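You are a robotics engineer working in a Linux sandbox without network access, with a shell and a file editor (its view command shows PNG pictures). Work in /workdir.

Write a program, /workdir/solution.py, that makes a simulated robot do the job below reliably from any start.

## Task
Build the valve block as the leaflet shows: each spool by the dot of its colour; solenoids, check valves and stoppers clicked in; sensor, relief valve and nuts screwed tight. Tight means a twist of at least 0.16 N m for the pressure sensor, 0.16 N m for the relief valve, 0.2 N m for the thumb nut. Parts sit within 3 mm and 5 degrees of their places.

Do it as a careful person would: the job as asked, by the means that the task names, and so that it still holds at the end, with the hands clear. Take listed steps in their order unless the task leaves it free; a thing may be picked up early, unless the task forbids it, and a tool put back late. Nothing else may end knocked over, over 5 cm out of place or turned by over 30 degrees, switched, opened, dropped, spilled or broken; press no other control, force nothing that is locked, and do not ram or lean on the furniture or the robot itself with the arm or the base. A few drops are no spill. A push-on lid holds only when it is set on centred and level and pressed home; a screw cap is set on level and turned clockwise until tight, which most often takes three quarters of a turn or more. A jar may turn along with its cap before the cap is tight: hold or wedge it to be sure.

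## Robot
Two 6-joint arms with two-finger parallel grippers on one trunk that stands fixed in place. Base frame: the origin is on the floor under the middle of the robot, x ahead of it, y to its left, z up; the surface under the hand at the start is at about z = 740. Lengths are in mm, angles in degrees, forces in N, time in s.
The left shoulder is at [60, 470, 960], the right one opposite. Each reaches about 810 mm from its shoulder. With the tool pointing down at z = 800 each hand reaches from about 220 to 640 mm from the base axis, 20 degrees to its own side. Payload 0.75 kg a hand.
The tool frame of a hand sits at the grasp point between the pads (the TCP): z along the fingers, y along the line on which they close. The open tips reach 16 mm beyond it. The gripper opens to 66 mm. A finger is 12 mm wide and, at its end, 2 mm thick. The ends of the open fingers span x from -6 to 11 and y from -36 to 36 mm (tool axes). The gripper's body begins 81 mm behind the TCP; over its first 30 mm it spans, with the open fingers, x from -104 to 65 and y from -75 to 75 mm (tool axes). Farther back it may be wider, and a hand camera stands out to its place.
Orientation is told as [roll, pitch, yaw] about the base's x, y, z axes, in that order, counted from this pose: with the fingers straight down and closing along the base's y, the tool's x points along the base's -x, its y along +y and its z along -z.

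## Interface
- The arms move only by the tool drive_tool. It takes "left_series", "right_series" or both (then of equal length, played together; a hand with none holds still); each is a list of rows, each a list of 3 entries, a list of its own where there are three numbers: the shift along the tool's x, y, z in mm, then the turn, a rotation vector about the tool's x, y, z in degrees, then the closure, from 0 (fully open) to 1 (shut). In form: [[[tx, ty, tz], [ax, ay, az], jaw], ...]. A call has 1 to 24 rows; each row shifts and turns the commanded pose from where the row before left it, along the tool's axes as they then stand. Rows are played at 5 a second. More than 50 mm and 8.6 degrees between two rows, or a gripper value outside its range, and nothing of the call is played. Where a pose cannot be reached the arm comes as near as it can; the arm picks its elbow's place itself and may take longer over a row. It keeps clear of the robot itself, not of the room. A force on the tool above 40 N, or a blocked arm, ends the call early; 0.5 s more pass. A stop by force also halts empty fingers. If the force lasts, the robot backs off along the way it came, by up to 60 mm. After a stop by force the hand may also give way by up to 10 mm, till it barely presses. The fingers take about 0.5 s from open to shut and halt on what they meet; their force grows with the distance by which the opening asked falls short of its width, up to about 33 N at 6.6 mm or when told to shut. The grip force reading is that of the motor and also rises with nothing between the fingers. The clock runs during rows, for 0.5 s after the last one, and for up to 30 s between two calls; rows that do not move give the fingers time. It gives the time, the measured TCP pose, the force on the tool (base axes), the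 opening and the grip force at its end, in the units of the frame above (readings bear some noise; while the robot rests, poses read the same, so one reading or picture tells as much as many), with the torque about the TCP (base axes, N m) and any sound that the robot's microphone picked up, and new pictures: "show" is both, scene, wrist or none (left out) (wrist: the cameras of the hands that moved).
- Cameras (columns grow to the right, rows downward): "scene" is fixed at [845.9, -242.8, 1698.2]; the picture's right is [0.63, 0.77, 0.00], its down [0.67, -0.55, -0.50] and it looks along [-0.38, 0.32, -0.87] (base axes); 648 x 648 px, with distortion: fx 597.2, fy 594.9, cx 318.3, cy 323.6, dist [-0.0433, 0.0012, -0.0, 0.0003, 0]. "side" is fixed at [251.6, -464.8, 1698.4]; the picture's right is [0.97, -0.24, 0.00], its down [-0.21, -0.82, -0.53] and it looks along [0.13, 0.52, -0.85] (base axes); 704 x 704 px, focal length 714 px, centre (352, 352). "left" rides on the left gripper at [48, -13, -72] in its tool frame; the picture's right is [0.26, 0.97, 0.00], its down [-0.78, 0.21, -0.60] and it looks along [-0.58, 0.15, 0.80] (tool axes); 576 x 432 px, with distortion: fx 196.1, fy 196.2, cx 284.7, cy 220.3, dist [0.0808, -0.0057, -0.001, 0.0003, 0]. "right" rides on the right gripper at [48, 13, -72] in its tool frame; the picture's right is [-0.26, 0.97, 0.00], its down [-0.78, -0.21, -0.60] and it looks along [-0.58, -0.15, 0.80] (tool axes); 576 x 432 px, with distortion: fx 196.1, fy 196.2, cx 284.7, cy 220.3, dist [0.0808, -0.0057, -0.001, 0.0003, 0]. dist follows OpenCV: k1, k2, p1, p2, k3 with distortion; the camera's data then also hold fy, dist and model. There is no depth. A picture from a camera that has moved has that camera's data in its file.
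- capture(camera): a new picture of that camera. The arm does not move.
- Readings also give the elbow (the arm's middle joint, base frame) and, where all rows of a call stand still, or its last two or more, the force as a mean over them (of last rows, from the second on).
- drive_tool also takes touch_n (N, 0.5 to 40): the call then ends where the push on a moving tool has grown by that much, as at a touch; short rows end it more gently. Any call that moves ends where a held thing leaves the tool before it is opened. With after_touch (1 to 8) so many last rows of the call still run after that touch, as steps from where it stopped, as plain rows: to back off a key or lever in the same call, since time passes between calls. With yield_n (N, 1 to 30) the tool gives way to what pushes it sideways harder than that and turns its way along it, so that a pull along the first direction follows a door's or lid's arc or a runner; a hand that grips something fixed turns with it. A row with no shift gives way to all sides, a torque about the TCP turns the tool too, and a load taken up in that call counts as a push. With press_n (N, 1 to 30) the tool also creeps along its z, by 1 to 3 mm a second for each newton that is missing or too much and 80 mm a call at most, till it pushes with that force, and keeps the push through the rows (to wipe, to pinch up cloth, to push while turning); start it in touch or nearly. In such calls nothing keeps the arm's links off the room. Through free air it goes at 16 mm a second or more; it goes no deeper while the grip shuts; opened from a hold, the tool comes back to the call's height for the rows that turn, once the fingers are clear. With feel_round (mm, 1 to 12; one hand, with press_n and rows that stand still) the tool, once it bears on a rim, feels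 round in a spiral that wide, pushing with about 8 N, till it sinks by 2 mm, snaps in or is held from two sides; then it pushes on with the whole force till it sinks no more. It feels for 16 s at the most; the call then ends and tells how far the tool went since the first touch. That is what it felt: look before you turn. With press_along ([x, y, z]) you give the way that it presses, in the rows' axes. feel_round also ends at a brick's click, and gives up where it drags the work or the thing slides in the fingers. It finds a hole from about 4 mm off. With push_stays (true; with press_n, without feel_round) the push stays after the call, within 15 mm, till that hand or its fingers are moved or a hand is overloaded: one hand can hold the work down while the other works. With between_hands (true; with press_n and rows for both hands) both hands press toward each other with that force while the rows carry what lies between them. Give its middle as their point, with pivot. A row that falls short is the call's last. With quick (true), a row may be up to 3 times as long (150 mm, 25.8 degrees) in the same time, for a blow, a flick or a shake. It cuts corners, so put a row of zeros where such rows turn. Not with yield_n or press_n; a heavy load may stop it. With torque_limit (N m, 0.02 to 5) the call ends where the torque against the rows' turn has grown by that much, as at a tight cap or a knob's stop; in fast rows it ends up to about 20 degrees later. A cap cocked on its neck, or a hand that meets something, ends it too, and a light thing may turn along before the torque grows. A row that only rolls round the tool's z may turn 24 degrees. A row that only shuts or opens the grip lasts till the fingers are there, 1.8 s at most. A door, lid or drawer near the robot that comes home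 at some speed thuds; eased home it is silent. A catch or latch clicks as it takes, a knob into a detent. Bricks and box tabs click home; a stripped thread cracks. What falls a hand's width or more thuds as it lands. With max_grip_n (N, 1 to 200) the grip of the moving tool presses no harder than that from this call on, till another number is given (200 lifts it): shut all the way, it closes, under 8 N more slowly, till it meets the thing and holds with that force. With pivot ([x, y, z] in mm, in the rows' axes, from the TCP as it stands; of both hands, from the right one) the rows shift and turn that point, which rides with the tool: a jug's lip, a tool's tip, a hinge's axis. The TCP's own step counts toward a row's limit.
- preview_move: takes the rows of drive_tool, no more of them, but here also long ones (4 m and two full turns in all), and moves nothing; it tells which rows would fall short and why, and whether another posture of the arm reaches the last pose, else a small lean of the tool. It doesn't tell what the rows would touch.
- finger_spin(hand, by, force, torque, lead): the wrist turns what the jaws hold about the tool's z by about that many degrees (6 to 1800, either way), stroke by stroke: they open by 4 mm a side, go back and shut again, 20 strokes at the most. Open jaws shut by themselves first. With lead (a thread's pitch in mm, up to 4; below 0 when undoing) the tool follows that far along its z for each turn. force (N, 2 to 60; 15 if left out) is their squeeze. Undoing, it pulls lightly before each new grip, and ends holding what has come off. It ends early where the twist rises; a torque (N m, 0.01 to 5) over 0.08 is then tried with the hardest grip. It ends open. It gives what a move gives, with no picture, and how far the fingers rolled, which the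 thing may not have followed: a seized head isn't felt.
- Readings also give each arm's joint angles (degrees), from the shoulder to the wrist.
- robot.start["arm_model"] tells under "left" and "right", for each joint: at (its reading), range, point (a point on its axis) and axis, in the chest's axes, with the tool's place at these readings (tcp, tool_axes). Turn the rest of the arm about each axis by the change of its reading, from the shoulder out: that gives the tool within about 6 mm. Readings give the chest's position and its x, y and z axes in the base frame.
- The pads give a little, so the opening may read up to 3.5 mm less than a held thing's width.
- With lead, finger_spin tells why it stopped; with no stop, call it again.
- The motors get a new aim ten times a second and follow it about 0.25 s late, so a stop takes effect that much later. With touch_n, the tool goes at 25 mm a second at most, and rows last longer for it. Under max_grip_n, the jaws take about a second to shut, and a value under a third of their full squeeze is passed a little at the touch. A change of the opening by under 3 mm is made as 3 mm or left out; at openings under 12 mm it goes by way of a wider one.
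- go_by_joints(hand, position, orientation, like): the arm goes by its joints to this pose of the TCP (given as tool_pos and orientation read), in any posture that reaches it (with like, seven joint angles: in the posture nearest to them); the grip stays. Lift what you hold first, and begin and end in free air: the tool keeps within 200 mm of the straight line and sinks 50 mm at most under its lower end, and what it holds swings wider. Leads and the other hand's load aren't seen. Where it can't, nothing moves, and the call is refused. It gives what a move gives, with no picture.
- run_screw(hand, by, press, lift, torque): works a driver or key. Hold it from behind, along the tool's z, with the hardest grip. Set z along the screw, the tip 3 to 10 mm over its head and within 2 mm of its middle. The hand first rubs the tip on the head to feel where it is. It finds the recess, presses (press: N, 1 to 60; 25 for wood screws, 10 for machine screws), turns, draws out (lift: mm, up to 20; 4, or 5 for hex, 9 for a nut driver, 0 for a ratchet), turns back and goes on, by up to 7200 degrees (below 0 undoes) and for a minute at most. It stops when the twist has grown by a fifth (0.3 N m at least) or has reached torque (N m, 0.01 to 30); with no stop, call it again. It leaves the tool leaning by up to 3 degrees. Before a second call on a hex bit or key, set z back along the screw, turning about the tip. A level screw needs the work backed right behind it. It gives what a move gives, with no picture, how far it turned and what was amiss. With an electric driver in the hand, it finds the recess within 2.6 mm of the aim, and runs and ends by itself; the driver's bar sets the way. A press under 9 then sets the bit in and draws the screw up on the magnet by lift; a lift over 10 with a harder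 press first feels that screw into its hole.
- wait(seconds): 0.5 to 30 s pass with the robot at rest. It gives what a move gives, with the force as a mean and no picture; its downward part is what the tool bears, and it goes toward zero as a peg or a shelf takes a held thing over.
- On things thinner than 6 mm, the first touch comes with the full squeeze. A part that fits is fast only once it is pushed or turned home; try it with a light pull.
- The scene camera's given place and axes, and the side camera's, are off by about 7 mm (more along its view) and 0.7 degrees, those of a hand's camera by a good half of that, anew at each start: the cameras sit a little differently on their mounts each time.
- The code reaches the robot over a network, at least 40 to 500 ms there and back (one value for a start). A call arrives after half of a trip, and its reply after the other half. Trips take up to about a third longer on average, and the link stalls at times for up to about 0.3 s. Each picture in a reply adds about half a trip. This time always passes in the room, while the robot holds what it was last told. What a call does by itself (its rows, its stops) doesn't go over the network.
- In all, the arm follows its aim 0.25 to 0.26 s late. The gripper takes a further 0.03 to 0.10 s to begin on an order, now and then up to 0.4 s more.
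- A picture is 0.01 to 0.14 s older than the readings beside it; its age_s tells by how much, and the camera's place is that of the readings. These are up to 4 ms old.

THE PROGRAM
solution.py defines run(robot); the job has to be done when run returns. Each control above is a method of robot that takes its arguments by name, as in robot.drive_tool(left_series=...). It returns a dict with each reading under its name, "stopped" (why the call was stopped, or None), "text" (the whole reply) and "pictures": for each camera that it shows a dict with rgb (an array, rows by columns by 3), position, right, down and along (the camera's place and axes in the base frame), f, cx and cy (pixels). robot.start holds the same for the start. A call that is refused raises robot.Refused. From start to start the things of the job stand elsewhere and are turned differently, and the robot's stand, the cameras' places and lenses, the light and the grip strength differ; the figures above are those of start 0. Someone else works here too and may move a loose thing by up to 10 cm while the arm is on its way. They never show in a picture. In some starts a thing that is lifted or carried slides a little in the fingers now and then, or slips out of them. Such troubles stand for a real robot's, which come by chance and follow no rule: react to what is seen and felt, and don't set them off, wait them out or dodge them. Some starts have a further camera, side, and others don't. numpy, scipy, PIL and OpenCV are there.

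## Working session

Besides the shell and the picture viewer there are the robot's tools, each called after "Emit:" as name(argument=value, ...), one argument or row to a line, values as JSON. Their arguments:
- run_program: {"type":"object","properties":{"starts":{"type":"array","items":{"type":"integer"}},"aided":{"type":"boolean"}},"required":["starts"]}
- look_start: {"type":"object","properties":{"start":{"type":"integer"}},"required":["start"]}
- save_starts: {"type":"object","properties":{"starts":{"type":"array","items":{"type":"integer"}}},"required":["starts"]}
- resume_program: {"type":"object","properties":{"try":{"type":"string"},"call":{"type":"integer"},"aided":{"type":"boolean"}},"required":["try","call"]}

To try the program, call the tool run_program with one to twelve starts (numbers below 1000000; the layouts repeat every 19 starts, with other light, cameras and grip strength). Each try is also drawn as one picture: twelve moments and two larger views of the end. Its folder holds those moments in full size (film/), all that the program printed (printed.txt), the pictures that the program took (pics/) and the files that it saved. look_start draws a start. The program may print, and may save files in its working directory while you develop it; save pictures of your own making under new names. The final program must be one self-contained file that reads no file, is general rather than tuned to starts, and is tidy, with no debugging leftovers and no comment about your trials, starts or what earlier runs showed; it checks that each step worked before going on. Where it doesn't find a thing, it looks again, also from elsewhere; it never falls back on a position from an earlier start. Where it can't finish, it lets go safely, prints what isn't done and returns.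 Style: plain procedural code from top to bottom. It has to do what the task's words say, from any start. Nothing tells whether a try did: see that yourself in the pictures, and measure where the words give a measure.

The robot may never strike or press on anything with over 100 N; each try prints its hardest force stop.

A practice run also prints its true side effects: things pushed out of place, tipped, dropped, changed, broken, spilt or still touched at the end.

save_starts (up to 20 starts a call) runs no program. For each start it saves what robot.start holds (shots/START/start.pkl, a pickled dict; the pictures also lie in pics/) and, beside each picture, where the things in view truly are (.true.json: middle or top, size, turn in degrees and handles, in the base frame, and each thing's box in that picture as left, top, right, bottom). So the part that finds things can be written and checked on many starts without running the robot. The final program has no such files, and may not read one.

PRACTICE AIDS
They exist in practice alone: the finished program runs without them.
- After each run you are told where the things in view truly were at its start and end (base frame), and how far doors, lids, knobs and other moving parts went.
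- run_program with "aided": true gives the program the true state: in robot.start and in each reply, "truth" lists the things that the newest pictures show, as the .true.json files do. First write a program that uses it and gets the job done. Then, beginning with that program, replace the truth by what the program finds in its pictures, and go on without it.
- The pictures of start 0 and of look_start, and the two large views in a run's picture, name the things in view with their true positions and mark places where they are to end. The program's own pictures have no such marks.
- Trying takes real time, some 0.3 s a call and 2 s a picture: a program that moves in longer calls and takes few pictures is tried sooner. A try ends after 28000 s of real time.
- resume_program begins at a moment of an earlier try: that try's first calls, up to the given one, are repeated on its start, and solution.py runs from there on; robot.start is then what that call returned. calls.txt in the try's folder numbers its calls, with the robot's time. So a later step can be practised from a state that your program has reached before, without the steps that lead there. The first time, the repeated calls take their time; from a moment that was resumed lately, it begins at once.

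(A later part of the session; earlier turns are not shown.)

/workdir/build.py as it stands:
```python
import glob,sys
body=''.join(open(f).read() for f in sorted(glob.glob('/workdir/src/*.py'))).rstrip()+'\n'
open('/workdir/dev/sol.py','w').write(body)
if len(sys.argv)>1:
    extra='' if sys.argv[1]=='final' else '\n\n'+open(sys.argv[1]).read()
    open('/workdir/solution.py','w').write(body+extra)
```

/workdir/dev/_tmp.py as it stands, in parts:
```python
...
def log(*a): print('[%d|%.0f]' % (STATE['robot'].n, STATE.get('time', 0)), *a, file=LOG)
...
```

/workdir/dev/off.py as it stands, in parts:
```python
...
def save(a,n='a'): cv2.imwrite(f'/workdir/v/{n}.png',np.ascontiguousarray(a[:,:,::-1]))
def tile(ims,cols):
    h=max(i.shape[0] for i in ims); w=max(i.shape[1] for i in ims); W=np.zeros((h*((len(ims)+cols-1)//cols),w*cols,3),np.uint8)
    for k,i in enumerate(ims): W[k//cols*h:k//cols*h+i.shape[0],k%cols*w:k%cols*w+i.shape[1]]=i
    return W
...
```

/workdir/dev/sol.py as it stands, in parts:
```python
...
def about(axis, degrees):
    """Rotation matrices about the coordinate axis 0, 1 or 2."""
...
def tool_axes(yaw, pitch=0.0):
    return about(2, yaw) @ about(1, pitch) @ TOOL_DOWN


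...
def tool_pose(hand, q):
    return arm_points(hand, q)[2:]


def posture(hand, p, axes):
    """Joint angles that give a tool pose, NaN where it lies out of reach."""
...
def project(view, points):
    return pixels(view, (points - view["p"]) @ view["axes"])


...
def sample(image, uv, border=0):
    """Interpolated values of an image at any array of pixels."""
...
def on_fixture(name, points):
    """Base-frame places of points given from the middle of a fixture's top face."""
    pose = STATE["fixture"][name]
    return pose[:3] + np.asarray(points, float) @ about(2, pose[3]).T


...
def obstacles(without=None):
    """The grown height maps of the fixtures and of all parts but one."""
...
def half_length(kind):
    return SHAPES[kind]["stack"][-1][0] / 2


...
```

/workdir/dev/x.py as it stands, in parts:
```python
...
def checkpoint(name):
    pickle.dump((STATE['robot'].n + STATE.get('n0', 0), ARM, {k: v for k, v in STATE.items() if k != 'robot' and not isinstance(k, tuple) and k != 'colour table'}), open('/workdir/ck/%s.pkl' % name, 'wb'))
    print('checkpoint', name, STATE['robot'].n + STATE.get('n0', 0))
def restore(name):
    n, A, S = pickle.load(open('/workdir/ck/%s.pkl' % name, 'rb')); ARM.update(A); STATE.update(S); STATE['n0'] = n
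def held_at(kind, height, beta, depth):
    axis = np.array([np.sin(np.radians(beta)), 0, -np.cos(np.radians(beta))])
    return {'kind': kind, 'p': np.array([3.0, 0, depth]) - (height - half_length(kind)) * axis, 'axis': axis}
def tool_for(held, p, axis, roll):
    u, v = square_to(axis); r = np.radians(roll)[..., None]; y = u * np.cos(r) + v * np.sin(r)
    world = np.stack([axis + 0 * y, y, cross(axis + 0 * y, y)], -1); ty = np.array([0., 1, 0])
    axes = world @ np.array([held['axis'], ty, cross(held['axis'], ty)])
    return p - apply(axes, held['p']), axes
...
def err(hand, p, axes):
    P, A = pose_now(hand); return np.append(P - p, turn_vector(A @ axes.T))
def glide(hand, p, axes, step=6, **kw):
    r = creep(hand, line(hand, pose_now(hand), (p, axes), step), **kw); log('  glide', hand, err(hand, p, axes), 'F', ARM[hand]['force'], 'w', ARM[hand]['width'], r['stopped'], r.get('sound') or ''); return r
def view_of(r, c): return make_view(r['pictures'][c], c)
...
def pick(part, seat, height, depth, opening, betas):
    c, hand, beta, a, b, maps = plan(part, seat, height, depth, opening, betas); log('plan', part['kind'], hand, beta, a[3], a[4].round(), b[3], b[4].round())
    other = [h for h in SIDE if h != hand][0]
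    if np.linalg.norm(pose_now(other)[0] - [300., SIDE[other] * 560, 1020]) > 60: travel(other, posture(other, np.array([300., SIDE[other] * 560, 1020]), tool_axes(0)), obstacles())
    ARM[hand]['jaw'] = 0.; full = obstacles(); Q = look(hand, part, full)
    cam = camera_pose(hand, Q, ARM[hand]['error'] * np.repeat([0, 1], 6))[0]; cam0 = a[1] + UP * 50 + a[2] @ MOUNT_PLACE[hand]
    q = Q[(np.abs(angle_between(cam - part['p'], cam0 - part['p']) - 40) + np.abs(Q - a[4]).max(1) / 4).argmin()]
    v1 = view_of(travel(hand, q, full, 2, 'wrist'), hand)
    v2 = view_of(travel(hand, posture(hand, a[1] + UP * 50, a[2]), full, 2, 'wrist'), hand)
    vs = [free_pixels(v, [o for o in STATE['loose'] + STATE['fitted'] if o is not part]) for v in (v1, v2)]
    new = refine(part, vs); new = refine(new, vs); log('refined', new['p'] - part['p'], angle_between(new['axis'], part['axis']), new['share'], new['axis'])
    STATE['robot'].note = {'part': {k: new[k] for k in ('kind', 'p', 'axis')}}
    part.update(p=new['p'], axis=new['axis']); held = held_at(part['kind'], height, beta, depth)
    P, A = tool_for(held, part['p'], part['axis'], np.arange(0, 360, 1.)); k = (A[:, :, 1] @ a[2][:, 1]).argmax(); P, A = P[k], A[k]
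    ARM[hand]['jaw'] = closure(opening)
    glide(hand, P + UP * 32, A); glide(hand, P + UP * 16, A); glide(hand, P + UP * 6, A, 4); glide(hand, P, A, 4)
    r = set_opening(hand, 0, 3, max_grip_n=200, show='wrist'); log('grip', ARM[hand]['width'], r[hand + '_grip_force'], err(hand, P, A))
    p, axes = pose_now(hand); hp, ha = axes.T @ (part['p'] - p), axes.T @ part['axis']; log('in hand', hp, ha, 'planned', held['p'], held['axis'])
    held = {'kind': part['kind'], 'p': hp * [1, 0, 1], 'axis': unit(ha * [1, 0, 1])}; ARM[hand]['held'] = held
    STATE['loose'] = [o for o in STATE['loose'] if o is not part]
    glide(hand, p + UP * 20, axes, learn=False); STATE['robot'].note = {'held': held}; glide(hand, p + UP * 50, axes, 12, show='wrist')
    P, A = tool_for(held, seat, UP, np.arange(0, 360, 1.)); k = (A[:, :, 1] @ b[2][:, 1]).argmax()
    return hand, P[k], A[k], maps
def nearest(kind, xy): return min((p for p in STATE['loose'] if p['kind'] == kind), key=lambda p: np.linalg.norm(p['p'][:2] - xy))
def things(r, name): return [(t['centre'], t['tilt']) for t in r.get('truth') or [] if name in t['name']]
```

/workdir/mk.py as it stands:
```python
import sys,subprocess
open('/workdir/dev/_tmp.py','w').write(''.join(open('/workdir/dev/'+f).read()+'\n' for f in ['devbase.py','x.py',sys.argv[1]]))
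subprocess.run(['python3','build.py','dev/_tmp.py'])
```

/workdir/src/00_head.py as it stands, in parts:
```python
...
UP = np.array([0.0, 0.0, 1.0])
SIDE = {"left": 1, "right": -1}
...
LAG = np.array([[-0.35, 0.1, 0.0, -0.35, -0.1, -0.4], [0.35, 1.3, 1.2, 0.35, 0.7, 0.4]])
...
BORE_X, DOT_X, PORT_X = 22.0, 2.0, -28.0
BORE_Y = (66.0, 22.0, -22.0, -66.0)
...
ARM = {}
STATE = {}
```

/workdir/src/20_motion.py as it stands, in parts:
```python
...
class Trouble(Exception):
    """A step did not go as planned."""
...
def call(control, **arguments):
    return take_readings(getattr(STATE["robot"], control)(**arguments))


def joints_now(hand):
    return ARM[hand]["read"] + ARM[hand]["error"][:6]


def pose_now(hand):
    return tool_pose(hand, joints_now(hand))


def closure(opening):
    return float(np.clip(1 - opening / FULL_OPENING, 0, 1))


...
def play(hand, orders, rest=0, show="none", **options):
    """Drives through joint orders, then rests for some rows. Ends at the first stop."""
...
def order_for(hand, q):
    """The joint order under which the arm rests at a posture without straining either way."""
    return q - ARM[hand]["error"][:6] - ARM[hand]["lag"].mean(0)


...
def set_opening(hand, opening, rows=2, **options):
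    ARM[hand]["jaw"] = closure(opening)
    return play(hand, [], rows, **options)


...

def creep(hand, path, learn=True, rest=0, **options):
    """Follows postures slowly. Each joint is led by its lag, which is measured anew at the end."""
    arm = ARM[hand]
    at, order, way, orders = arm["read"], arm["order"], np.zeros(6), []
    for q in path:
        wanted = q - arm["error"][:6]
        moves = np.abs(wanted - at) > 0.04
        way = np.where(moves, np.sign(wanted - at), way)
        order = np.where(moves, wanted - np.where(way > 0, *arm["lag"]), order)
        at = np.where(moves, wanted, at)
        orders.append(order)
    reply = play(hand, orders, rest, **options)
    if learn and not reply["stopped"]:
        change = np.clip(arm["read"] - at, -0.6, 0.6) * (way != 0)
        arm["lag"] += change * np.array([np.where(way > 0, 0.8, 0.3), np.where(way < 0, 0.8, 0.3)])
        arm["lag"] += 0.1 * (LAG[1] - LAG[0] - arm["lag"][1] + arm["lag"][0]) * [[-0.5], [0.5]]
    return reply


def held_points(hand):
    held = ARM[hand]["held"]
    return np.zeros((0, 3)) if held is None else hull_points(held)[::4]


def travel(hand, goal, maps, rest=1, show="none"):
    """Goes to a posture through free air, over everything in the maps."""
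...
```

```bash
cd /workdir && python3 - <<'EOF'
s=open('dev/x.py').read()
s=s.replace("r['stopped'], r.get('sound') or ''); return r","r['stopped'], extras(r)); return r")
s+='''
def extras(r): return {k: v for k, v in r.items() if not k.startswith(('left', 'right', 'chest')) and k not in ('text', 'pictures', 'truth', 'time', 'stopped')} or ''
def press(hand, P, A, zs, step=3, **kw):
    """position orders with frozen lag"""
    for z in zs:
        q = posture(hand, P + UP * z, A); now = ARM[hand]['order']; tgt = q - ARM[hand]['error'][:6] - ARM[hand]['frozen']
        r = play(hand, np.linspace(now, tgt, int(np.linalg.norm(tool_pose(hand, tgt)[0] - tool_pose(hand, now)[0]) / step) + 2)[1:], 1, **kw)
        log('  press', z, err(hand, P, A), 'F', ARM[hand]['force'], 'T', ARM[hand]['torque'], 'lag', ARM[hand]['read'] - ARM[hand]['order'], 'w', ARM[hand]['width'], r['stopped'], extras(r))
        if r['stopped'] or extras(r): break
    return r
def freeze(hand): ARM[hand]['frozen'] = ARM[hand]['read'] - ARM[hand]['order']
def fitted(kind, p): STATE['fitted'].append({'kind': kind, 'p': p, 'axis': UP})
'''
open('dev/x.py','w').write(s)
EOF
cat > dev/e4.py <<'EOF'
def experiment():
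    restore('s0')
    v = view_of(call('capture', camera='scene'), 'scene')
    dots = [sample(v['rgb'], project(v, on_fixture('block', [DOT_X, y, 0]))) for y in BORE_Y]; log(dots)
    for y, d in zip(BORE_Y, dots):
        kind = 'red spool' if d[0] > d[2] else 'blue spool'
        part = nearest(kind, [487, 254]); mouth = on_fixture('block', [BORE_X, y, 0]); seat = mouth + UP * 24
        hand, P, A, maps = pick(part, seat, 42, 9, 26, [0, 8, -8, 15, -15, 22, -22])
        travel(hand, posture(hand, P + UP * 30, A), maps)
        for z in (20, 10, 3, -10): glide(hand, P + UP * z, A)
        glide(hand, P + UP * -34, A, learn=False)
        r = set_opening(hand, 24, 3); ARM[hand]['held'] = None; fitted(kind, mouth - UP * 13)
        r = glide(hand, P + UP * 30, A, 15, show='wrist'); log(things(r, 'spool'))
    checkpoint('s1')
    part = nearest('solenoid', [355, 259]); mouth = on_fixture('block', [BORE_X, 66, 0]); seat = mouth + UP * 32
    hand, P, A, maps = pick(part, seat, 38, 6, 40, [38, -38, 45, -45, 52, -52])
    travel(hand, posture(hand, P + UP * 40, A), maps)
    for z in (30, 22, 15): glide(hand, P + UP * z, A)
    STATE['robot'].note = {'held': ARM[hand]['held']}
    r = glide(hand, P + UP * 13, A, 4, show='both'); freeze(hand)
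    press(hand, P, A, [8, 4, 0, -4, -8, -12, -16, -20, -24, -28, -32, -36, -40])
    r = play(hand, [], 1, 'both'); log(things(r, 'solenoid'))
    press(hand, P, A, [-9])
    r = set_opening(hand, 38, 3, show='both'); ARM[hand]['held'] = None
    r = glide(hand, P + UP * 40, A, 10, show='both'); log(things(r, 'solenoid')); fitted('solenoid', mouth + UP * 22.5)
    checkpoint('s2')
EOF
python3 mk.py e4.py
```

```text
(no output)
```

Emit:
resume_program(
  try="007_start0",
  call=36,
  aided=true,
)

```text
start 0: the program ran to its end; ended at 278 s after 97 calls; force stops 0; side effects: none; picture: runs/008_start0/film.png
truly, at the start (base frame, mm): red spool middle [460.0, 346.0, 768.0], turned -90.0 degrees; blue spool middle [609.0, 486.0, 764.0], turned -44.0 degrees; red spool middle [485.0, 253.0, 764.0], turned -166.0 degrees; blue spool middle [460.0, 404.0, 768.0], turned -90.0 degrees; oil strainer middle [553.0, 138.0, 763.0], turned -94.0 degrees; retaining strap middle [320.0, 100.0, 758.0], turned -90.0 degrees; shift solenoid middle [675.0, 340.0, 754.0], turned -20.0 degrees; shift solenoid middle [277.0, 328.0, 754.0], turned 5.0 degrees; shift solenoid middle [353.0, 258.0, 754.0], turned 97.0 degrees; shift solenoid middle [597.0, 97.0, 754.0], turned -82.0 degrees; check valve middle [363.0, -65.0, 748.0], turned -12.0 degrees; port stopper middle [542.0, 52.0, 751.0], turned -148.0 degrees; thumb nut middle [305.0, -83.0, 753.0], turned -144.0 degrees; check valve middle [357.0, -234.0, 748.0], turned -83.0 degrees; port stopper middle [344.0, -133.0, 751.0], turned -49.0 degrees; thumb nut middle [351.0, -300.0, 753.0], turned -10.0 degrees
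truly, at the end (base frame, mm): red spool middle [467.0, 78.0, 784.0], turned -110.0 degrees; blue spool middle [467.0, 34.0, 784.0], turned -81.0 degrees; red spool middle [467.0, 166.0, 784.0], turned 144.0 degrees; blue spool middle [459.0, 130.0, 805.0], turned -128.0 degrees; oil strainer middle [553.0, 138.0, 763.0], turned -94.0 degrees; retaining strap middle [320.0, 100.0, 758.0], turned -90.0 degrees; shift solenoid middle [675.0, 340.0, 754.0], turned -20.0 degrees; shift solenoid middle [277.0, 328.0, 754.0], turned 5.0 degrees; shift solenoid middle [467.0, 166.0, 820.0], turned 89.0 degrees; shift solenoid middle [597.0, 97.0, 754.0], turned -82.0 degrees; check valve middle [363.0, -65.0, 748.0], turned -12.0 degrees; port stopper middle [542.0, 52.0, 751.0], turned -148.0 degrees; thumb nut middle [305.0, -83.0, 753.0], turned -144.0 degrees; check valve middle [357.0, -234.0, 748.0], turned -83.0 degrees; port stopper middle [344.0, -133.0, 751.0], turned -49.0 degrees; thumb nut middle [351.0, -300.0, 753.0], turned -10.0 degrees
checkpoint s1 105
checkpoint s2 133
```

```bash
cd /workdir && cat runs/008_start0/log.txt | cut -c1-250
```

```text
[1|111] [array([179,  74,  76], dtype=uint8), array([ 71, 100, 183], dtype=uint8), array([183,  70,  74], dtype=uint8), array([ 69,  99, 186], dtype=uint8)]
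[1|111] plan red spool left 0 8.0 [27. 38. 85. -0. 56. -3.] 8.0 [ 37.  38.  73.  -0.  68. -33.]
[3|118] refined [-0.02  0.39 -0.45] 0.296341404894198 0.6158184143222509 [0. 0. 1.]
[4|120]   glide left [ 0.86 -0.46 -2.3  -0.07  0.12  0.09] F [1.  0.1 1.5] w 26.0 None 
[5|121]   glide left [ 0.2   0.46 -1.7   0.25 -0.06 -0.35] F [-0.5  0.7  1.8] w 26.0 None 
[6|122]   glide left [-0.95 -1.1  -1.05 -0.24  0.05  0.3 ] F [ 0.8 -0.5  0.4] w 26.0 None 
[7|123]   glide left [ 2.21  0.73  1.3  -0.02 -0.43 -0.23] F [-1.5  1.1  1.1] w 26.0 None 
[8|125] grip 10.6 32.5 [ 2.63  1.21  1.18  0.11 -0.56 -0.33]
[8|125] in hand [ 4.87 -2.58 28.13] [-0.01  0.01 -1.  ] planned [ 3.  0. 27.] [ 0.  0. -1.]
[9|126]   glide left [-2.71  1.33 -4.56  0.4   0.81 -0.07] F [-0.5 -0.1 -2.1] w 10.6 None 
[10|128]   glide left [-2.03  1.19 -3.28  0.17  0.7   0.12] F [-0.5  0.2 -2.1] w 10.6 None 
[12|132]   glide left [-0.16  0.19 -0.34 -0.11  0.01  0.07] F [1.3 0.2 0.3] w 10.6 None 
[13|133]   glide left [ 0.02 -0.05  0.1  -0.14  0.01  0.06] F [ 1.  -0.7  1.1] w 10.6 None 
[14|134]   glide left [-0.11 -0.25 -0.53  0.35 -0.13 -0.31] F [ 1.3 -0.7  0.9] w 10.6 None 
[15|135]   glide left [ 0.41 -0.14  0.79 -0.15 -0.24 -0.12] F [ 1.7 -0.4  0.1] w 10.6 None 
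[16|137]   glide left [ 0.29  0.67 -0.12 -0.2   0.31  0.41] F [ 1.  -0.8  0.1] w 10.6 None 
[18|140]   glide left [-0.64  0.36 -1.61  0.26  0.47  0.1 ] F [-0.4  0.4 -0.8] w 23.5 None 
[18|140] [([460.0, 346.0, 768.0], 0), ([609.0, 486.0, 764.0], 0), ([467.0, 166.0, 784.0], 0), ([460.0, 404.0, 768.0], 0)]
[18|140] plan blue spool left 0 18.0 [  9.  27. 106.  -0.  47.  -1.] 18.0 [40. 44. 62. -0. 74.  0.]
[20|148] refined [-2.58 -0.32 -0.47] 5.473256925789085 0.3954178272980502 [0.09 0.03 1.  ]
[21|149]   glide left [ 1.33 -0.33  1.66 -0.13 -0.33  0.13] F [-3.4 -0.1  0.5] w 26.0 None 
[22|151]   glide left [ 1.4  -0.19  1.03 -0.24 -0.36  0.17] F [ 0.9 -0.6  1.5] w 26.0 None 
[23|152]   glide left [-0.92  0.68 -0.97  0.21  0.22 -0.17] F [ 0.1 -0.6  0.7] w 26.0 None 
[24|153]   glide left [ 0.33 -0.84  0.55 -0.15 -0.07  0.15] F [0.3 0.  0.5] w 26.0 None 
[25|155] grip 10.9 32.9 [ 0.12 -0.43  0.09 -0.1  -0.03  0.06]
[25|155] in hand [ 3.21  0.46 27.08] [-0. -0. -1.] planned [ 3.  0. 27.] [ 0.  0. -1.]
[26|156]   glide left [-0.15  0.16  0.62 -0.06 -0.25 -0.21] F [-0.2  0.1 -1.8] w 10.6 None 
[27|158]   glide left [-0.03  0.24  1.2   0.06 -0.11 -0.  ] F [-0.4  0.1 -1.2] w 10.6 None 
[29|162]   glide left [ 1.12 -0.31  0.32 -0.19  0.05 -0.1 ] F [-3.1  2.9  0.2] w 10.6 None 
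[30|163]   glide left [-0.62 -0.07 -1.16  0.14 -0.35  0.04] F [ 1.3 -0.2  0.2] w 10.6 None 
[31|164]   glide left [-2.23 -0.29 -1.95  0.3   0.37  0.05] F [-0.9  0.6  0.7] w 10.6 None 
[32|165]   glide left [-0.31 -0.52  0.95 -0.19  0.37  0.1 ] F [-0.1  0.3  0.6] w 10.6 None 
[33|167]   glide left [ 6.13 -5.11 19.71 -1.64 -2.06  0.19] F [-1.3 -0.4 18.9] w 10.6 None 
[35|170]   glide left [-1.96 -0.5  -3.3   0.15  0.55 -0.3 ] F [-0.6  0.6 -2. ] w 23.5 None 
[35|170] [([460.0, 346.0, 768.0], 0), ([609.0, 486.0, 764.0], 0), ([467.0, 166.0, 784.0], 0), ([459.0, 130.0, 805.0], 46)]
[35|170] plan red spool left 0 18.0 [ 17.  29. 102.   0.  49.  -3.] 18.0 [44. 52. 47. -0. 81.  4.]
[37|176] refined [-0.05 -0.42 -1.58] 0.018728482550966284 0.43874651810584964 [0. 0. 1.]
[38|178]   glide left [ 2.8   0.08  3.41 -0.32 -0.81  0.14] F [ 0.9 -0.4 -0.1] w 26.0 None 
[39|180]   glide left [ 0.32  0.17 -0.05 -0.08 -0.24  0.17] F [ 1.2 -0.4  0.8] w 26.0 None 
[40|181]   glide left [-1.32  0.36 -0.92  0.02  0.41  0.07] F [0.  0.3 1.2] w 26.0 None 
[41|182]   glide left [ 0.44  0.22 -0.7   0.06  0.02 -0.03] F [-0.3  0.7  0.8] w 26.0 None 
[42|184] grip 10.4 33.2 [ 0.75  0.02 -0.88  0.08 -0.3  -0.04]
[42|184] in hand [ 3.82 -0.36 26.1 ] [-0.  0. -1.] planned [ 3.  0. 27.] [ 0.  0. -1.]
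[43|185]   glide left [ 0.51 -0.27  1.67  0.    0.05  0.02] F [-0.3 -0.2 -2.5] w 10.4 None 
[44|186]   glide left [ 0.52 -0.55  1.62 -0.09  0.02  0.04] F [-0.6  0.1 -1.9] w 10.4 None 
[46|191]   glide left [-1.15 -0.66 -1.33 -0.09 -0.15 -0.01] F [-0.2 -0.4 -0.1] w 10.4 None 
[47|192]   glide left [ 0.27  0.99 -0.1   0.11  0.07  0.01] F [ 0.2 -1.3  0.6] w 10.4 None 
[48|193]   glide left [-1.39 -0.96 -0.68 -0.1  -0.02 -0.19] F [ 1.  -0.5  0. ] w 10.4 None 
[49|194]   glide left [ 1.15  0.72 -0.52  0.08  0.17  0.3 ] F [ 0.2 -0.7  0.1] w 10.4 None 
[50|196]   glide left [-0.21  0.23  0.45 -0.07 -0.12 -0.1 ] F [-0.5  0.6  0.3] w 10.4 None 
[52|199]   glide left [-1.83  0.2  -3.51  0.29  0.66 -0.03] F [-0.8  0.2 -2.5] w 23.5 None 
[52|199] [([467.0, 78.0, 784.0], 0), ([609.0, 486.0, 764.0], 0), ([467.0, 166.0, 784.0], 0), ([459.0, 130.0, 805.0], 46)]
[52|199] plan blue spool left -8 18.0 [-2. 46. 71.  0. 55. -2.] 8.0 [46. 53. 46.  1. 73. -4.]
[54|208] refined [ 0.2   0.33 -2.07] 0.189523746812095 0.5448740554156174 [-0.  0.  1.]
[55|209]   glide left [ 1.57  0.6   2.94  0.02 -0.31  0.11] F [ 1.2 -0.1  0.7] w 26.0 None 
[56|211]   glide left [ 1.24 -0.49  0.86  0.06 -0.31 -0.12] F [ 1.2 -0.6  1.5] w 26.0 None 
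[57|212]   glide left [-0.28  0.56 -0.7  -0.23  0.13 -0.02] F [ 0.6 -0.6  0.6] w 26.0 None 
[58|213]   glide left [-0.01  1.21  1.07  0.26 -0.1   0.1 ] F [1.1 0.7 0.6] w 26.0 None 
[59|215] grip 10.6 32.9 [-0.25  0.33  0.11  0.26 -0.06  0.01]
[59|215] in hand [ 5.3  -0.45 26.96] [-0.14  0.   -0.99] planned [ 5.51  0.   26.82] [-0.14  0.   -0.99]
[60|216]   glide left [-1.46  0.62 -2.76  0.2   0.5  -0.13] F [ 0.1  1.  -2.1] w 10.6 None 
[61|218]   glide left [-1.18  0.43 -3.13  0.2   0.45 -0.12] F [-0.2 -0.1 -3. ] w 10.6 None 
[63|222]   glide left [-0.8  -0.83 -0.72  0.09 -0.04 -0.22] F [ 1.1 -0.6  0.8] w 10.6 None 
[64|223]   glide left [-0.62 -0.17  0.05 -0.14  0.01 -0.05] F [ 0.1 -0.2  1.3] w 10.6 None 
[65|224]   glide left [-0.04  0.83 -0.22  0.04  0.03  0.03] F [ 0.7 -1.4 -0.2] w 10.6 None 
[66|225]   glide left [ 0.97  0.77  0.93  0.1  -0.12  0.12] F [1.  0.1 0.4] w 10.6 None 
[67|227]   glide left [ 0.27 -0.62  0.65  0.1   0.02 -0.27] F [0.6 0.5 0.8] w 10.6 None 
[69|230]   glide left [-0.89 -0.25 -1.28 -0.    0.14 -0.23] F [ 0.1  0.3 -0.9] w 23.5 None 
[69|230] [([467.0, 78.0, 784.0], 0), ([467.0, 34.0, 784.0], 0), ([467.0, 166.0, 784.0], 0), ([459.0, 130.0, 805.0], 46)]
[69|230] plan solenoid left 52 5.0 [  14.   28.  134.   90.   38. -153.] 12.0 [ 19.  35. 100.  71.  52.  58.]
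[71|238] refined [ 0.55 -1.14 -0.29] 4.259297392734973 0.5311817838116514 [-0.11  0.99  0.01]
[72|239]   glide left [ 5.42 -1.42  3.87 -0.08 -1.09 -0.35] F [-2.2  1.   1.1] w 40.0 None 
[73|241]   glide left [ 1.87 -0.84  0.5   0.13 -0.5  -0.18] F [ 1.  -0.9  0.5] w 40.0 None 
[74|242]   glide left [ 0.11  1.2  -0.03  0.02  0.31  0.25] F [0.4 0.2 1.5] w 40.0 None 
[75|243]   glide left [ 2.26 -1.23  1.   -0.19 -0.26  0.02] F [0.1 0.8 1.1] w 40.0 None 
[76|245] grip 26.9 33.0 [ 3.71 -2.13  0.78 -0.23 -0.8  -0.08]
[76|245] in hand [ 0.77 -3.54  8.74] [ 0.78 -0.   -0.62] planned [-1.73  0.    9.69] [ 0.79  0.   -0.62]
[77|246]   glide left [ 0.1  -1.6   2.49 -0.45 -0.08 -0.29] F [ 2.4 -0.7 -4.4] w 26.9 None 
[78|248]   glide left [ 0.22 -0.67  2.28 -0.13 -0.27 -0.06] F [ 2.  -0.7 -3.3] w 26.9 None 
[81|256]   glide left [-1.37  0.06 -3.91  0.25  0.13 -0.08] F [-1.9  1.6 -0.4] w 26.9 None 
[82|257]   glide left [-0.5  -0.55  0.35 -0.19 -0.1  -0.19] F [-1.5  0.7 -1.2] w 26.9 None 
[83|258]   glide left [ 0.11  0.24 -0.19 -0.15  0.13 -0.1 ] F [-2.3  0.5 -0.2] w 26.9 None 
[84|259]   glide left [ 0.55  1.32 -0.74  0.31 -0.29  0.19] F [ 0.8  0.2 -1.1] w 26.9 None 
[85|260]   press 8 [-1.1  -0.05  8.62 -0.09  0.22  0.24] F [ 0.2 -0.4  0.2] T [-0.04  0.03 -0.03] lag [-0.38  0.16  0.59 -0.27 -0.28  0.06] w 26.9 None 
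[86|262]   press 4 [-0.88  0.06  3.18 -0.06  0.39  0.38] F [ 1.2 -0.5  0.1] T [-0.02 -0.02 -0.01] lag [-0.39  0.36  0.54 -0.19 -0.34  0.11] w 26.9 None 
[87|263]   press 0 [-0.79 -0.14  0.02 -0.06  0.39  0.37] F [0.  0.3 0.5] T [ 0.01 -0.02 -0.01] lag [-0.37  0.27  0.5  -0.28 -0.3   0.26] w 26.9 None 
[88|264]   press -4 [-0.13 -0.73 -1.43 -0.36  0.17  0.43] F [ 0.3 -0.2  3.4] T [-0.03  0.04  0.  ] lag [-0.38  0.04  0.51  0.   -0.22  0.11] w 26.9 None 
[89|266]   press -8 [-0.09 -0.44 -6.69 -0.29  0.15  0.52] F [ 0.9 -0.3  0.5] T [-0.04 -0.01  0.  ] lag [-0.38  0.15  0.57  0.1  -0.37 -0.04] w 26.9 None 
[90|267]   press -12 [ 0.16 -0.74 -7.25 -0.41 -0.14  0.4 ] F [-1.9  2.9  6.4] T [ 0.09  0.01 -0.01] lag [-0.38 -0.27  0.61  0.02 -0.25  0.01] w 26.9 None 
[91|268]   press -16 [ 0.67 -0.84 -7.35 -0.82 -0.12  0.41] F [-3.3  4.4 11.7] T [ 0.1   0.04 -0.01] lag [-0.49 -0.62  0.57  0.07  0.17  0.21] w 26.9 None 
[92|270]   press -20 [ 0.72 -1.35 -7.8  -1.28  0.02  0.33] F [-6.7  7.3 16.1] T [0.05 0.11 0.01] lag [-0.58 -0.89  0.51  0.14  0.71  0.44] w 26.9 None 
[93|271]   press -24 [ 0.32 -0.73 -8.91 -1.41  0.04  0.06] F [-10.   10.1  19.3] T [0.02 0.11 0.03] lag [-0.71 -1.24  0.53 -0.21  1.16  0.65] w 26.9 None {'heard': 'snap'}
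[94|272] [([675.0, 340.0, 754.0], 90), ([277.0, 328.0, 754.0], 90), ([467.0, 166.0, 820.0], 0), ([597.0, 97.0, 754.0], 90)]
[95|274]   press -9 [ 0.23 -0.59 -8.64 -0.85  0.1   0.14] F [0.  0.5 4.5] T [-0.2  -0.22 -0.08] lag [-0.57  0.6   0.33  0.56  0.23 -0.86] w 26.9 None 
[97|277]   glide left [-2.88 -0.83 -1.08 -0.3   0.48 -0.68] F [-0.7 -0.1 -1.9] w 38.1 None 
[97|277] [([675.0, 340.0, 754.0], 90), ([277.0, 328.0, 754.0], 90), ([467.0, 166.0, 820.0], 0), ([597.0, 97.0, 754.0], 90)]
```

```bash
cd /workdir && ls runs/008_start0/my | tr '\n' ' '; python3 - <<'EOF'
from dev.off import *
d='runs/008_start0/my/'
ims=[cv2.imread(d+f)[:,:,::-1] for f in ('0027_left.png','0078_left.png','0084_left.png','0094_left.png','0020_left.png','0097_left.png')]
save(tile(ims,3))
EOF
```

```text
0001_scene.png 0002_left.png 0003_left.png 0008_left.png 0010_left.png 0018_left.png 0019_left.png 0020_left.png 0025_left.png 0027_left.png 0035_left.png 0036_left.png 0037_left.png 0042_left.png 0044_left.png 0052_left.png 0053_left.png 0054_left.png 0059_left.png 0061_left.png 0069_left.png 0070_left.png 0071_left.png 0076_left.png 0078_left.png 0084_left.png 0084_scene.png 0094_left.png 0094_scene.png 0096_left.png 0096_scene.png 0097_left.png 0097_scene.png 
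```

View /workdir/v/a.png

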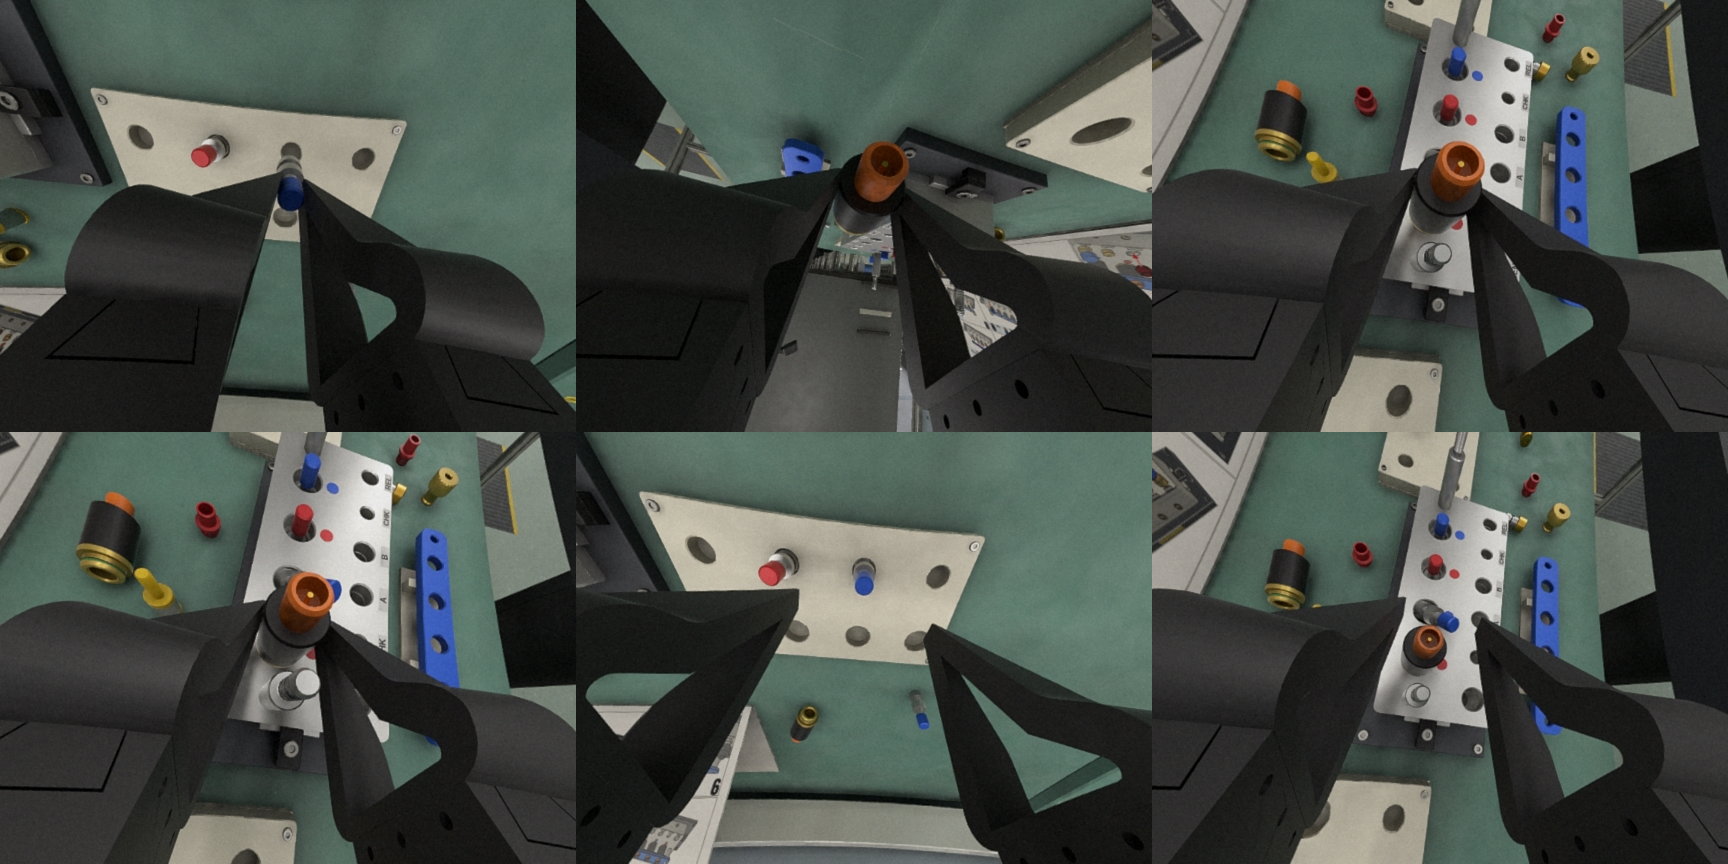

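```bash
cd /workdir && python3 - <<'EOF'
s=open('src/20_motion.py').read()
a=s.index('def creep('); b=s.index('def held_points')
s=s[:a]+'''def creep(hand, path, learn=True, only=None, rest=0, **options):
    """Follows postures slowly. Each joint is led by its lag, which is measured anew at the end.

    Joints may be kept from turning against given directions."""
    arm = ARM[hand]
    at, order, way, orders = arm["read"], arm["order"], np.zeros(6), []
    for q in path:
        need = q - arm["error"][:6] - at
        moves = np.abs(need) > (0.03 if only is None else np.where(need * only > 0, 0.03, 0.45))
        way, at = np.where(moves, np.sign(need), way), at + need * moves
        order = np.where(moves, at - np.where(way > 0, *arm["lag"]), order)
        orders.append(order)
    reply = play(hand, orders, rest, **options)
    if learn and not reply["stopped"]:
        change = np.clip(arm["read"] - at, -0.7, 0.7) * (way != 0)
        arm["lag"] += change * np.array([np.where(way > 0, 0.8, 0.4), np.where(way < 0, 0.8, 0.4)])
        arm["lag"] += 0.05 * (LAG[1] - LAG[0] - arm["lag"][1] + arm["lag"][0]) * [[-0.5], [0.5]]
    return reply


def home_in(hand, p, axes, point, tolerance, height=22.0):
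    """Comes down to a tool pose with every joint moving one way, till a point of the tool is near enough to its place."""
    goal, above, below = posture(hand, p + UP * np.array([0, height, -10])[:, None], axes)
    if np.isnan([goal, above]).any():
        raise Trouble("the place is out of reach")
    way = np.where(np.nan_to_num(below - goal) < -1e-3, -1.0, 1.0)
    run_up = way * np.maximum((goal - above) * way, [0.6, 0.9, 0.9, 1.2, 1.2, 1.2])
    for attempt in range(3):
        creep(hand, [goal - 1.15 * run_up - 0.3 * way, goal - run_up], learn=False)
        for shares in ((0.8, 0.65, 0.5), (0.37, 0.27, 0.2), (0.1, 0.04, 0.0)):
            creep(hand, [goal - share * run_up for share in shares], only=way)
        for _ in range(2):
            now = pose_now(hand)
            miss = (now[0] + now[1] @ point - p - axes @ point)[:2]
            if np.linalg.norm(miss) < tolerance * (1 + 0.3 * attempt):
                return way
            creep(hand, [goal], only=way)
    return way


'''+s[b:]
open('src/20_motion.py','w').write(s)
s=open('dev/x.py').read()
s=s.replace("glide(hand, P + UP * 32, A); glide(hand, P + UP * 16, A); glide(hand, P + UP * 6, A, 4); glide(hand, P, A, 4)",
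"way = home_in(hand, P + UP * 18, A, np.array([0, 0, 10.]), 0.8); log('  homed', err(hand, P + UP * 18, A)); glide(hand, P + UP * 6, A, 4, only=way); glide(hand, P, A, 3, only=way)")
s=s.replace("    part.update(p=new['p'], axis=new['axis']);","    if part['axis'][2] > .98: new['axis'] = UP\n    part.update(p=new['p'], axis=new['axis']);")
s+='''
def over(hand, P, A, maps, gap=3):
    travel(hand, posture(hand, P + UP * (gap + 28), A), maps); held = ARM[hand]['held']
    way = home_in(hand, P + UP * gap, A, held['p'] - held['axis'] * half_length(held['kind']), 0.6); log('  homed', err(hand, P + UP * gap, A)); freeze(hand)
    STATE['robot'].note = {'held': held}; play(hand, [], 1, 'both'); return way
def let_go(hand, opening):
    play(hand, [order_for(hand, joints_now(hand))], 1); p, a = pose_now(hand)
    r = set_opening(hand, opening, 3, show='wrist'); ARM[hand]['held'] = None
    return glide(hand, p + UP * 45, a, 10, learn=False, show='both')
def screw(hand, kind, site, height, opening, strokes, span=150, down=4, step=30, limit=0.5):
    z = None; maps = obstacles(STATE['fitted'][-1]); part = STATE['fitted'][-1]; total = 0
    for k in range(strokes):
        held = held_at(kind, height, 0, 8); held['p'][0] = 0
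        P, A = tool_for(held, part['p'], UP, np.arange(0, 360, 5.)); q = posture(hand, P, A); i = np.nanargmin(np.abs(q[:, 5] - SIDE[hand] * span / 2)); P, A = P[i], A[i]
        ARM[hand]['jaw'] = closure(opening)
        if k == 0: travel(hand, posture(hand, P + UP * 45, A), obstacles()); way = home_in(hand, P + UP * 18, A, np.array([0, 0, 10.]), 0.8); glide(hand, P, A, 4, only=way)
        else:
            r = creep(hand, np.linspace(joints_now(hand), posture(hand, P, A), 3)[1:], learn=False); creep(hand, [posture(hand, P, A)], learn=False)
        set_opening(hand, 0, 2); freeze(hand); z0 = pose_now(hand)[0][2]; log('stroke', k, ARM[hand]['width'], err(hand, P, A), joints_now(hand))
        for a in range(step, span + 1, step):
            z = pose_now(hand)[0][2]; q = posture(hand, np.append(P[:2], z - down), about(2, -a) @ A); r = play(hand, [order_for(hand, q)], 0)
            e = err(hand, P, about(2, -a) @ A); log('   ', total + a, e, 'Fz', ARM[hand]['force'][2], 'Tz %.2f' % ARM[hand]['torque'][2], 'w', ARM[hand]['width'], r['stopped'], extras(r))
            if abs(ARM[hand]['torque'][2]) > limit or extras(r): break
        total += a; part['p'] = part['p'] + UP * (pose_now(hand)[0][2] - z0); tight = abs(ARM[hand]['torque'][2]) > limit
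        play(hand, [order_for(hand, joints_now(hand))], 0); r = set_opening(hand, opening, 2, show='wrist'); log('  part', part['p'] - STATE['fixture']['block'][:3], things(r, kind.split()[0]))
        if tight: break
    p, a = pose_now(hand); glide(hand, p + UP * 45, a, 10, learn=False, show='both')
'''
open('dev/x.py','w').write(s)
EOF
cat > dev/e4.py <<'EOF'
def experiment():
    restore('s2')
    part = nearest('strainer', [0, 0]); mouth = on_fixture('block', [PORT_X, 90, 0])
    hand, P, A, maps = pick(part, mouth + UP * 23.5, 41, 9, 24, [0, 8, -8, 15, -15])
    over(hand, P, A, maps); press(hand, P, A, [-5, -12, -20, -26, -32]); r = let_go(hand, 20); log(things(r, 'strainer')); fitted('strainer', mouth - UP * 15)
    checkpoint('s3')
    part = nearest('stopper', [540, 50]); mouth = on_fixture('block', [PORT_X, 18, 0])
    hand, P, A, maps = pick(part, mouth + UP * 10.75, 17, 11, 30, [0, 8, -8, 15, -15])
    over(hand, P, A, maps); press(hand, P, A, [-2, -6, -10, -14, -18, -22, -26, -30]); r = let_go(hand, 26); log(things(r, 'stopper')); fitted('stopper', mouth + UP * 3)
    part = nearest('check valve', [363, -65]); mouth = on_fixture('block', [PORT_X, -54, 0])
    hand, P, A, maps = pick(part, mouth + UP * 15, 25, 11, 30, [38, -38, 45, -45, 52, -52])
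    over(hand, P, A, maps); press(hand, P, A, [-2, -6, -10, -14, -18, -22, -26, -30, -34, -38]); r = let_go(hand, 26); log(things(r, 'check')); fitted('check valve', mouth - UP * 3)
    checkpoint('s4')
    part = nearest('relief valve', [0, 0]); mouth = on_fixture('block', [PORT_X, -90, 0])
    hand, P, A, maps = pick(part, mouth + UP * 29, 50, 8, 42, [0, 8, -8, 15, -15])
    over(hand, P, A, maps); press(hand, P, A, [-2, -6, -10, -14, -18, -22]); d = err(hand, P, A)[2]; r = let_go(hand, 40); log(things(r, 'relief')); fitted('relief valve', mouth + UP * (29 + d))
    checkpoint('s5')
    travel('right', posture('right', np.array([300., -560, 1020]), tool_axes(0)), obstacles())
    screw('left', 'relief valve', mouth, 50, 38, 10)
    checkpoint('s6')
EOF
python3 mk.py e4.py
```

```text
(no output)
```

Emit:
resume_program(
  try="008_start0",
  call=133,
  aided=true,
)

```text
start 0: the program ran to its end; ended at 335 s after 34 calls; force stops 1, the hardest at 49 N; side effects: none; picture: runs/009_start0/film.png
truly, at the start (base frame, mm): red spool middle [460.0, 346.0, 768.0], turned -90.0 degrees; blue spool middle [609.0, 486.0, 764.0], turned -44.0 degrees; red spool middle [485.0, 253.0, 764.0], turned -166.0 degrees; blue spool middle [460.0, 404.0, 768.0], turned -90.0 degrees; oil strainer middle [553.0, 138.0, 763.0], turned -94.0 degrees; retaining strap middle [320.0, 100.0, 758.0], turned -90.0 degrees; shift solenoid middle [675.0, 340.0, 754.0], turned -20.0 degrees; shift solenoid middle [277.0, 328.0, 754.0], turned 5.0 degrees; shift solenoid middle [353.0, 258.0, 754.0], turned 97.0 degrees; shift solenoid middle [597.0, 97.0, 754.0], turned -82.0 degrees; check valve middle [363.0, -65.0, 748.0], turned -12.0 degrees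; port stopper middle [542.0, 52.0, 751.0], turned -148.0 degrees; thumb nut middle [305.0, -83.0, 753.0], turned -144.0 degrees; check valve middle [357.0, -234.0, 748.0], turned -83.0 degrees; port stopper middle [344.0, -133.0, 751.0], turned -49.0 degrees; thumb nut middle [351.0, -300.0, 753.0], turned -10.0 degrees
truly, at the end (base frame, mm): red spool middle [467.0, 78.0, 784.0], turned -111.0 degrees; blue spool middle [467.0, 34.0, 784.0], turned -94.0 degrees; red spool middle [467.0, 166.0, 784.0], turned 155.0 degrees; blue spool middle [467.0, 122.0, 784.0], turned -112.0 degrees; oil strainer middle [417.0, 190.0, 784.0], turned -74.0 degrees; retaining strap middle [320.0, 100.0, 758.0], turned -90.0 degrees; shift solenoid middle [675.0, 340.0, 754.0], turned -20.0 degrees; shift solenoid middle [277.0, 328.0, 754.0], turned 5.0 degrees; shift solenoid middle [467.0, 166.0, 820.0], turned 95.0 degrees; shift solenoid middle [597.0, 97.0, 754.0], turned -82.0 degrees; check valve middle [363.0, -65.0, 748.0], turned -12.0 degrees; port stopper middle [542.0, 52.0, 751.0], turned -148.0 degrees; thumb nut middle [305.0, -83.0, 753.0], turned -144.0 degrees; check valve middle [357.0, -234.0, 748.0], turned -83.0 degrees; port stopper middle [344.0, -133.0, 751.0], turned -49.0 degrees; thumb nut middle [351.0, -300.0, 753.0], turned -10.0 degrees
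checkpoint s3 167
Traceback (most recent call last):
  File "solution.py", line 1351, in run
    try: experiment()
         ~~~~~~~~~~^^
  File "solution.py", line 1470, in experiment
    hand, P, A, maps = pick(part, mouth + UP * 10.75, 17, 11, 30, [0, 8, -8, 15, -15])
                       ~~~~^^^^^^^^^^^^^^^^^^^^^^^^^^^^^^^^^^^^^^^^^^^^^^^^^^^^^^^^^^^
  File "solution.py", line 1398, in pick
    c, hand, beta, a, b, maps = plan(part, seat, height, depth, opening, betas); log('plan', part['kind'], hand, beta, a[3], a[4].round(), b[3], b[4].round())
                                ~~~~^^^^^^^^^^^^^^^^^^^^^^^^^^^^^^^^^^^^^^^^^^^
  File "solution.py", line 1385, in plan
    return best + (maps,)
           ~~~~~^~~~~~~~~
TypeError: unsupported operand type(s) for +: 'NoneType' and 'tuple'
```

```bash
cd /workdir && cat runs/009_start0/log.txt | sed 's/lag \[[^]]*\]//' | cut -c1-200
```

```text
[0|277] plan strainer left -8 8.0 [ 33.  57.  48.   4.  67. -29.] 18.0 [38. 24. 99.  0. 49. -3.]
[3|289] refined [ 0.01  0.02 -0.18] 0.45413186618401624 0.5588055562009815 [0. 0. 1.]
[14|302]   homed [ 0.23 -0.68 -3.85 -0.27  0.11 -0.04]
[15|304]   glide left [ 1.52 -1.52  2.97 -0.4  -0.2   0.03] F [-1.1  1.5  1. ] w 24.1 None 
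[16|305]   glide left [-2.03  0.02 -3.62  0.    0.58 -0.03] F [-3.7  3.   0.1] w 24.1 None 
[17|306] grip 6.4 33.2 [-1.97 -0.18 -3.67 -0.04  0.56 -0.03]
[17|306] in hand [ 4.01  2.   22.81] [-0.13 -0.01 -0.99] planned [ 5.44  0.   26.33] [-0.14  0.   -0.99]
[18|308]   glide left [-0.02  0.22 -3.11  0.36  0.17 -0.24] F [ 0.7  0.4 -0.9] w 6.4 None 
[19|310]   glide left [ 0.07  1.3  -1.67  0.1   0.4   0.19] F [-0.4 -0.3 -2.1] w 6.4 None 
[25|318]   homed [-0.42 -0.28 -0.15  0.01 -0.03 -0.14]
[27|320]   press -5 [-0.14 -0.74 -2.5   0.04 -0.25 -0.31] F [-0.8  1.8  6.7] T [0.08 0.08 0.01]  w 6.4 None 
[28|322]   press -12 [ -0.3   -0.59 -12.31   0.08  -0.15  -0.33] F [ 0.9 -0.5  0.7] T [ 0.02  0.04 -0.02]  w 6.4 None 
[29|323]   press -20 [ -0.11  -0.84 -19.95   0.13  -0.13  -0.31] F [0.7 0.9 0.9] T [ 0.08  0.   -0.03]  w 6.4 None 
[30|325]   press -26 [ -0.1   -0.56 -26.     0.18  -0.16  -0.36] F [0.6 0.2 0.7] T [0.03 0.03 0.02]  w 6.4 None 
[31|326]   press -32 [  0.15  -0.74 -31.45   0.16  -0.21  -0.34] F [0.5 0.7 1.3] T [-0.01  0.04 -0.03]  w 6.4 None 
[34|335]   glide left [  2.21  -1.16 -41.29  -0.19  -0.5   -0.15] F [-0.6 -0.3  1.1] w 11.2 stopped in row 4 (left hand): the force on the tool passed its limit at 49 N (the readings are from after th
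[34|335] [([417.0, 190.0, 784.0], 0)]
Traceback (most recent call last):
  File "solution.py", line 1351, in run
    try: experiment()
         ~~~~~~~~~~^^
  File "solution.py", line 1470, in experiment
    hand, P, A, maps = pick(part, mouth + UP * 10.75, 17, 11, 30, [0, 8, -8, 15, -15])
                       ~~~~^^^^^^^^^^^^^^^^^^^^^^^^^^^^^^^^^^^^^^^^^^^^^^^^^^^^^^^^^^^
  File "solution.py", line 1398, in pick
    c, hand, beta, a, b, maps = plan(part, seat, height, depth, opening, betas); log('plan', part['kind'], hand, beta, a[3], a[4].round(), b[3], b[4].round())
                                ~~~~^^^^^^^^^^^^^^^^^^^^^^^^^^^^^^^^^^^^^^^^^^^
  File "solution.py", line 1385, in plan
    return best + (maps,)
           ~~~~~^~~~~~~~~
TypeError: unsupported operand type(s) for +: 'NoneType' and 'tuple'
```

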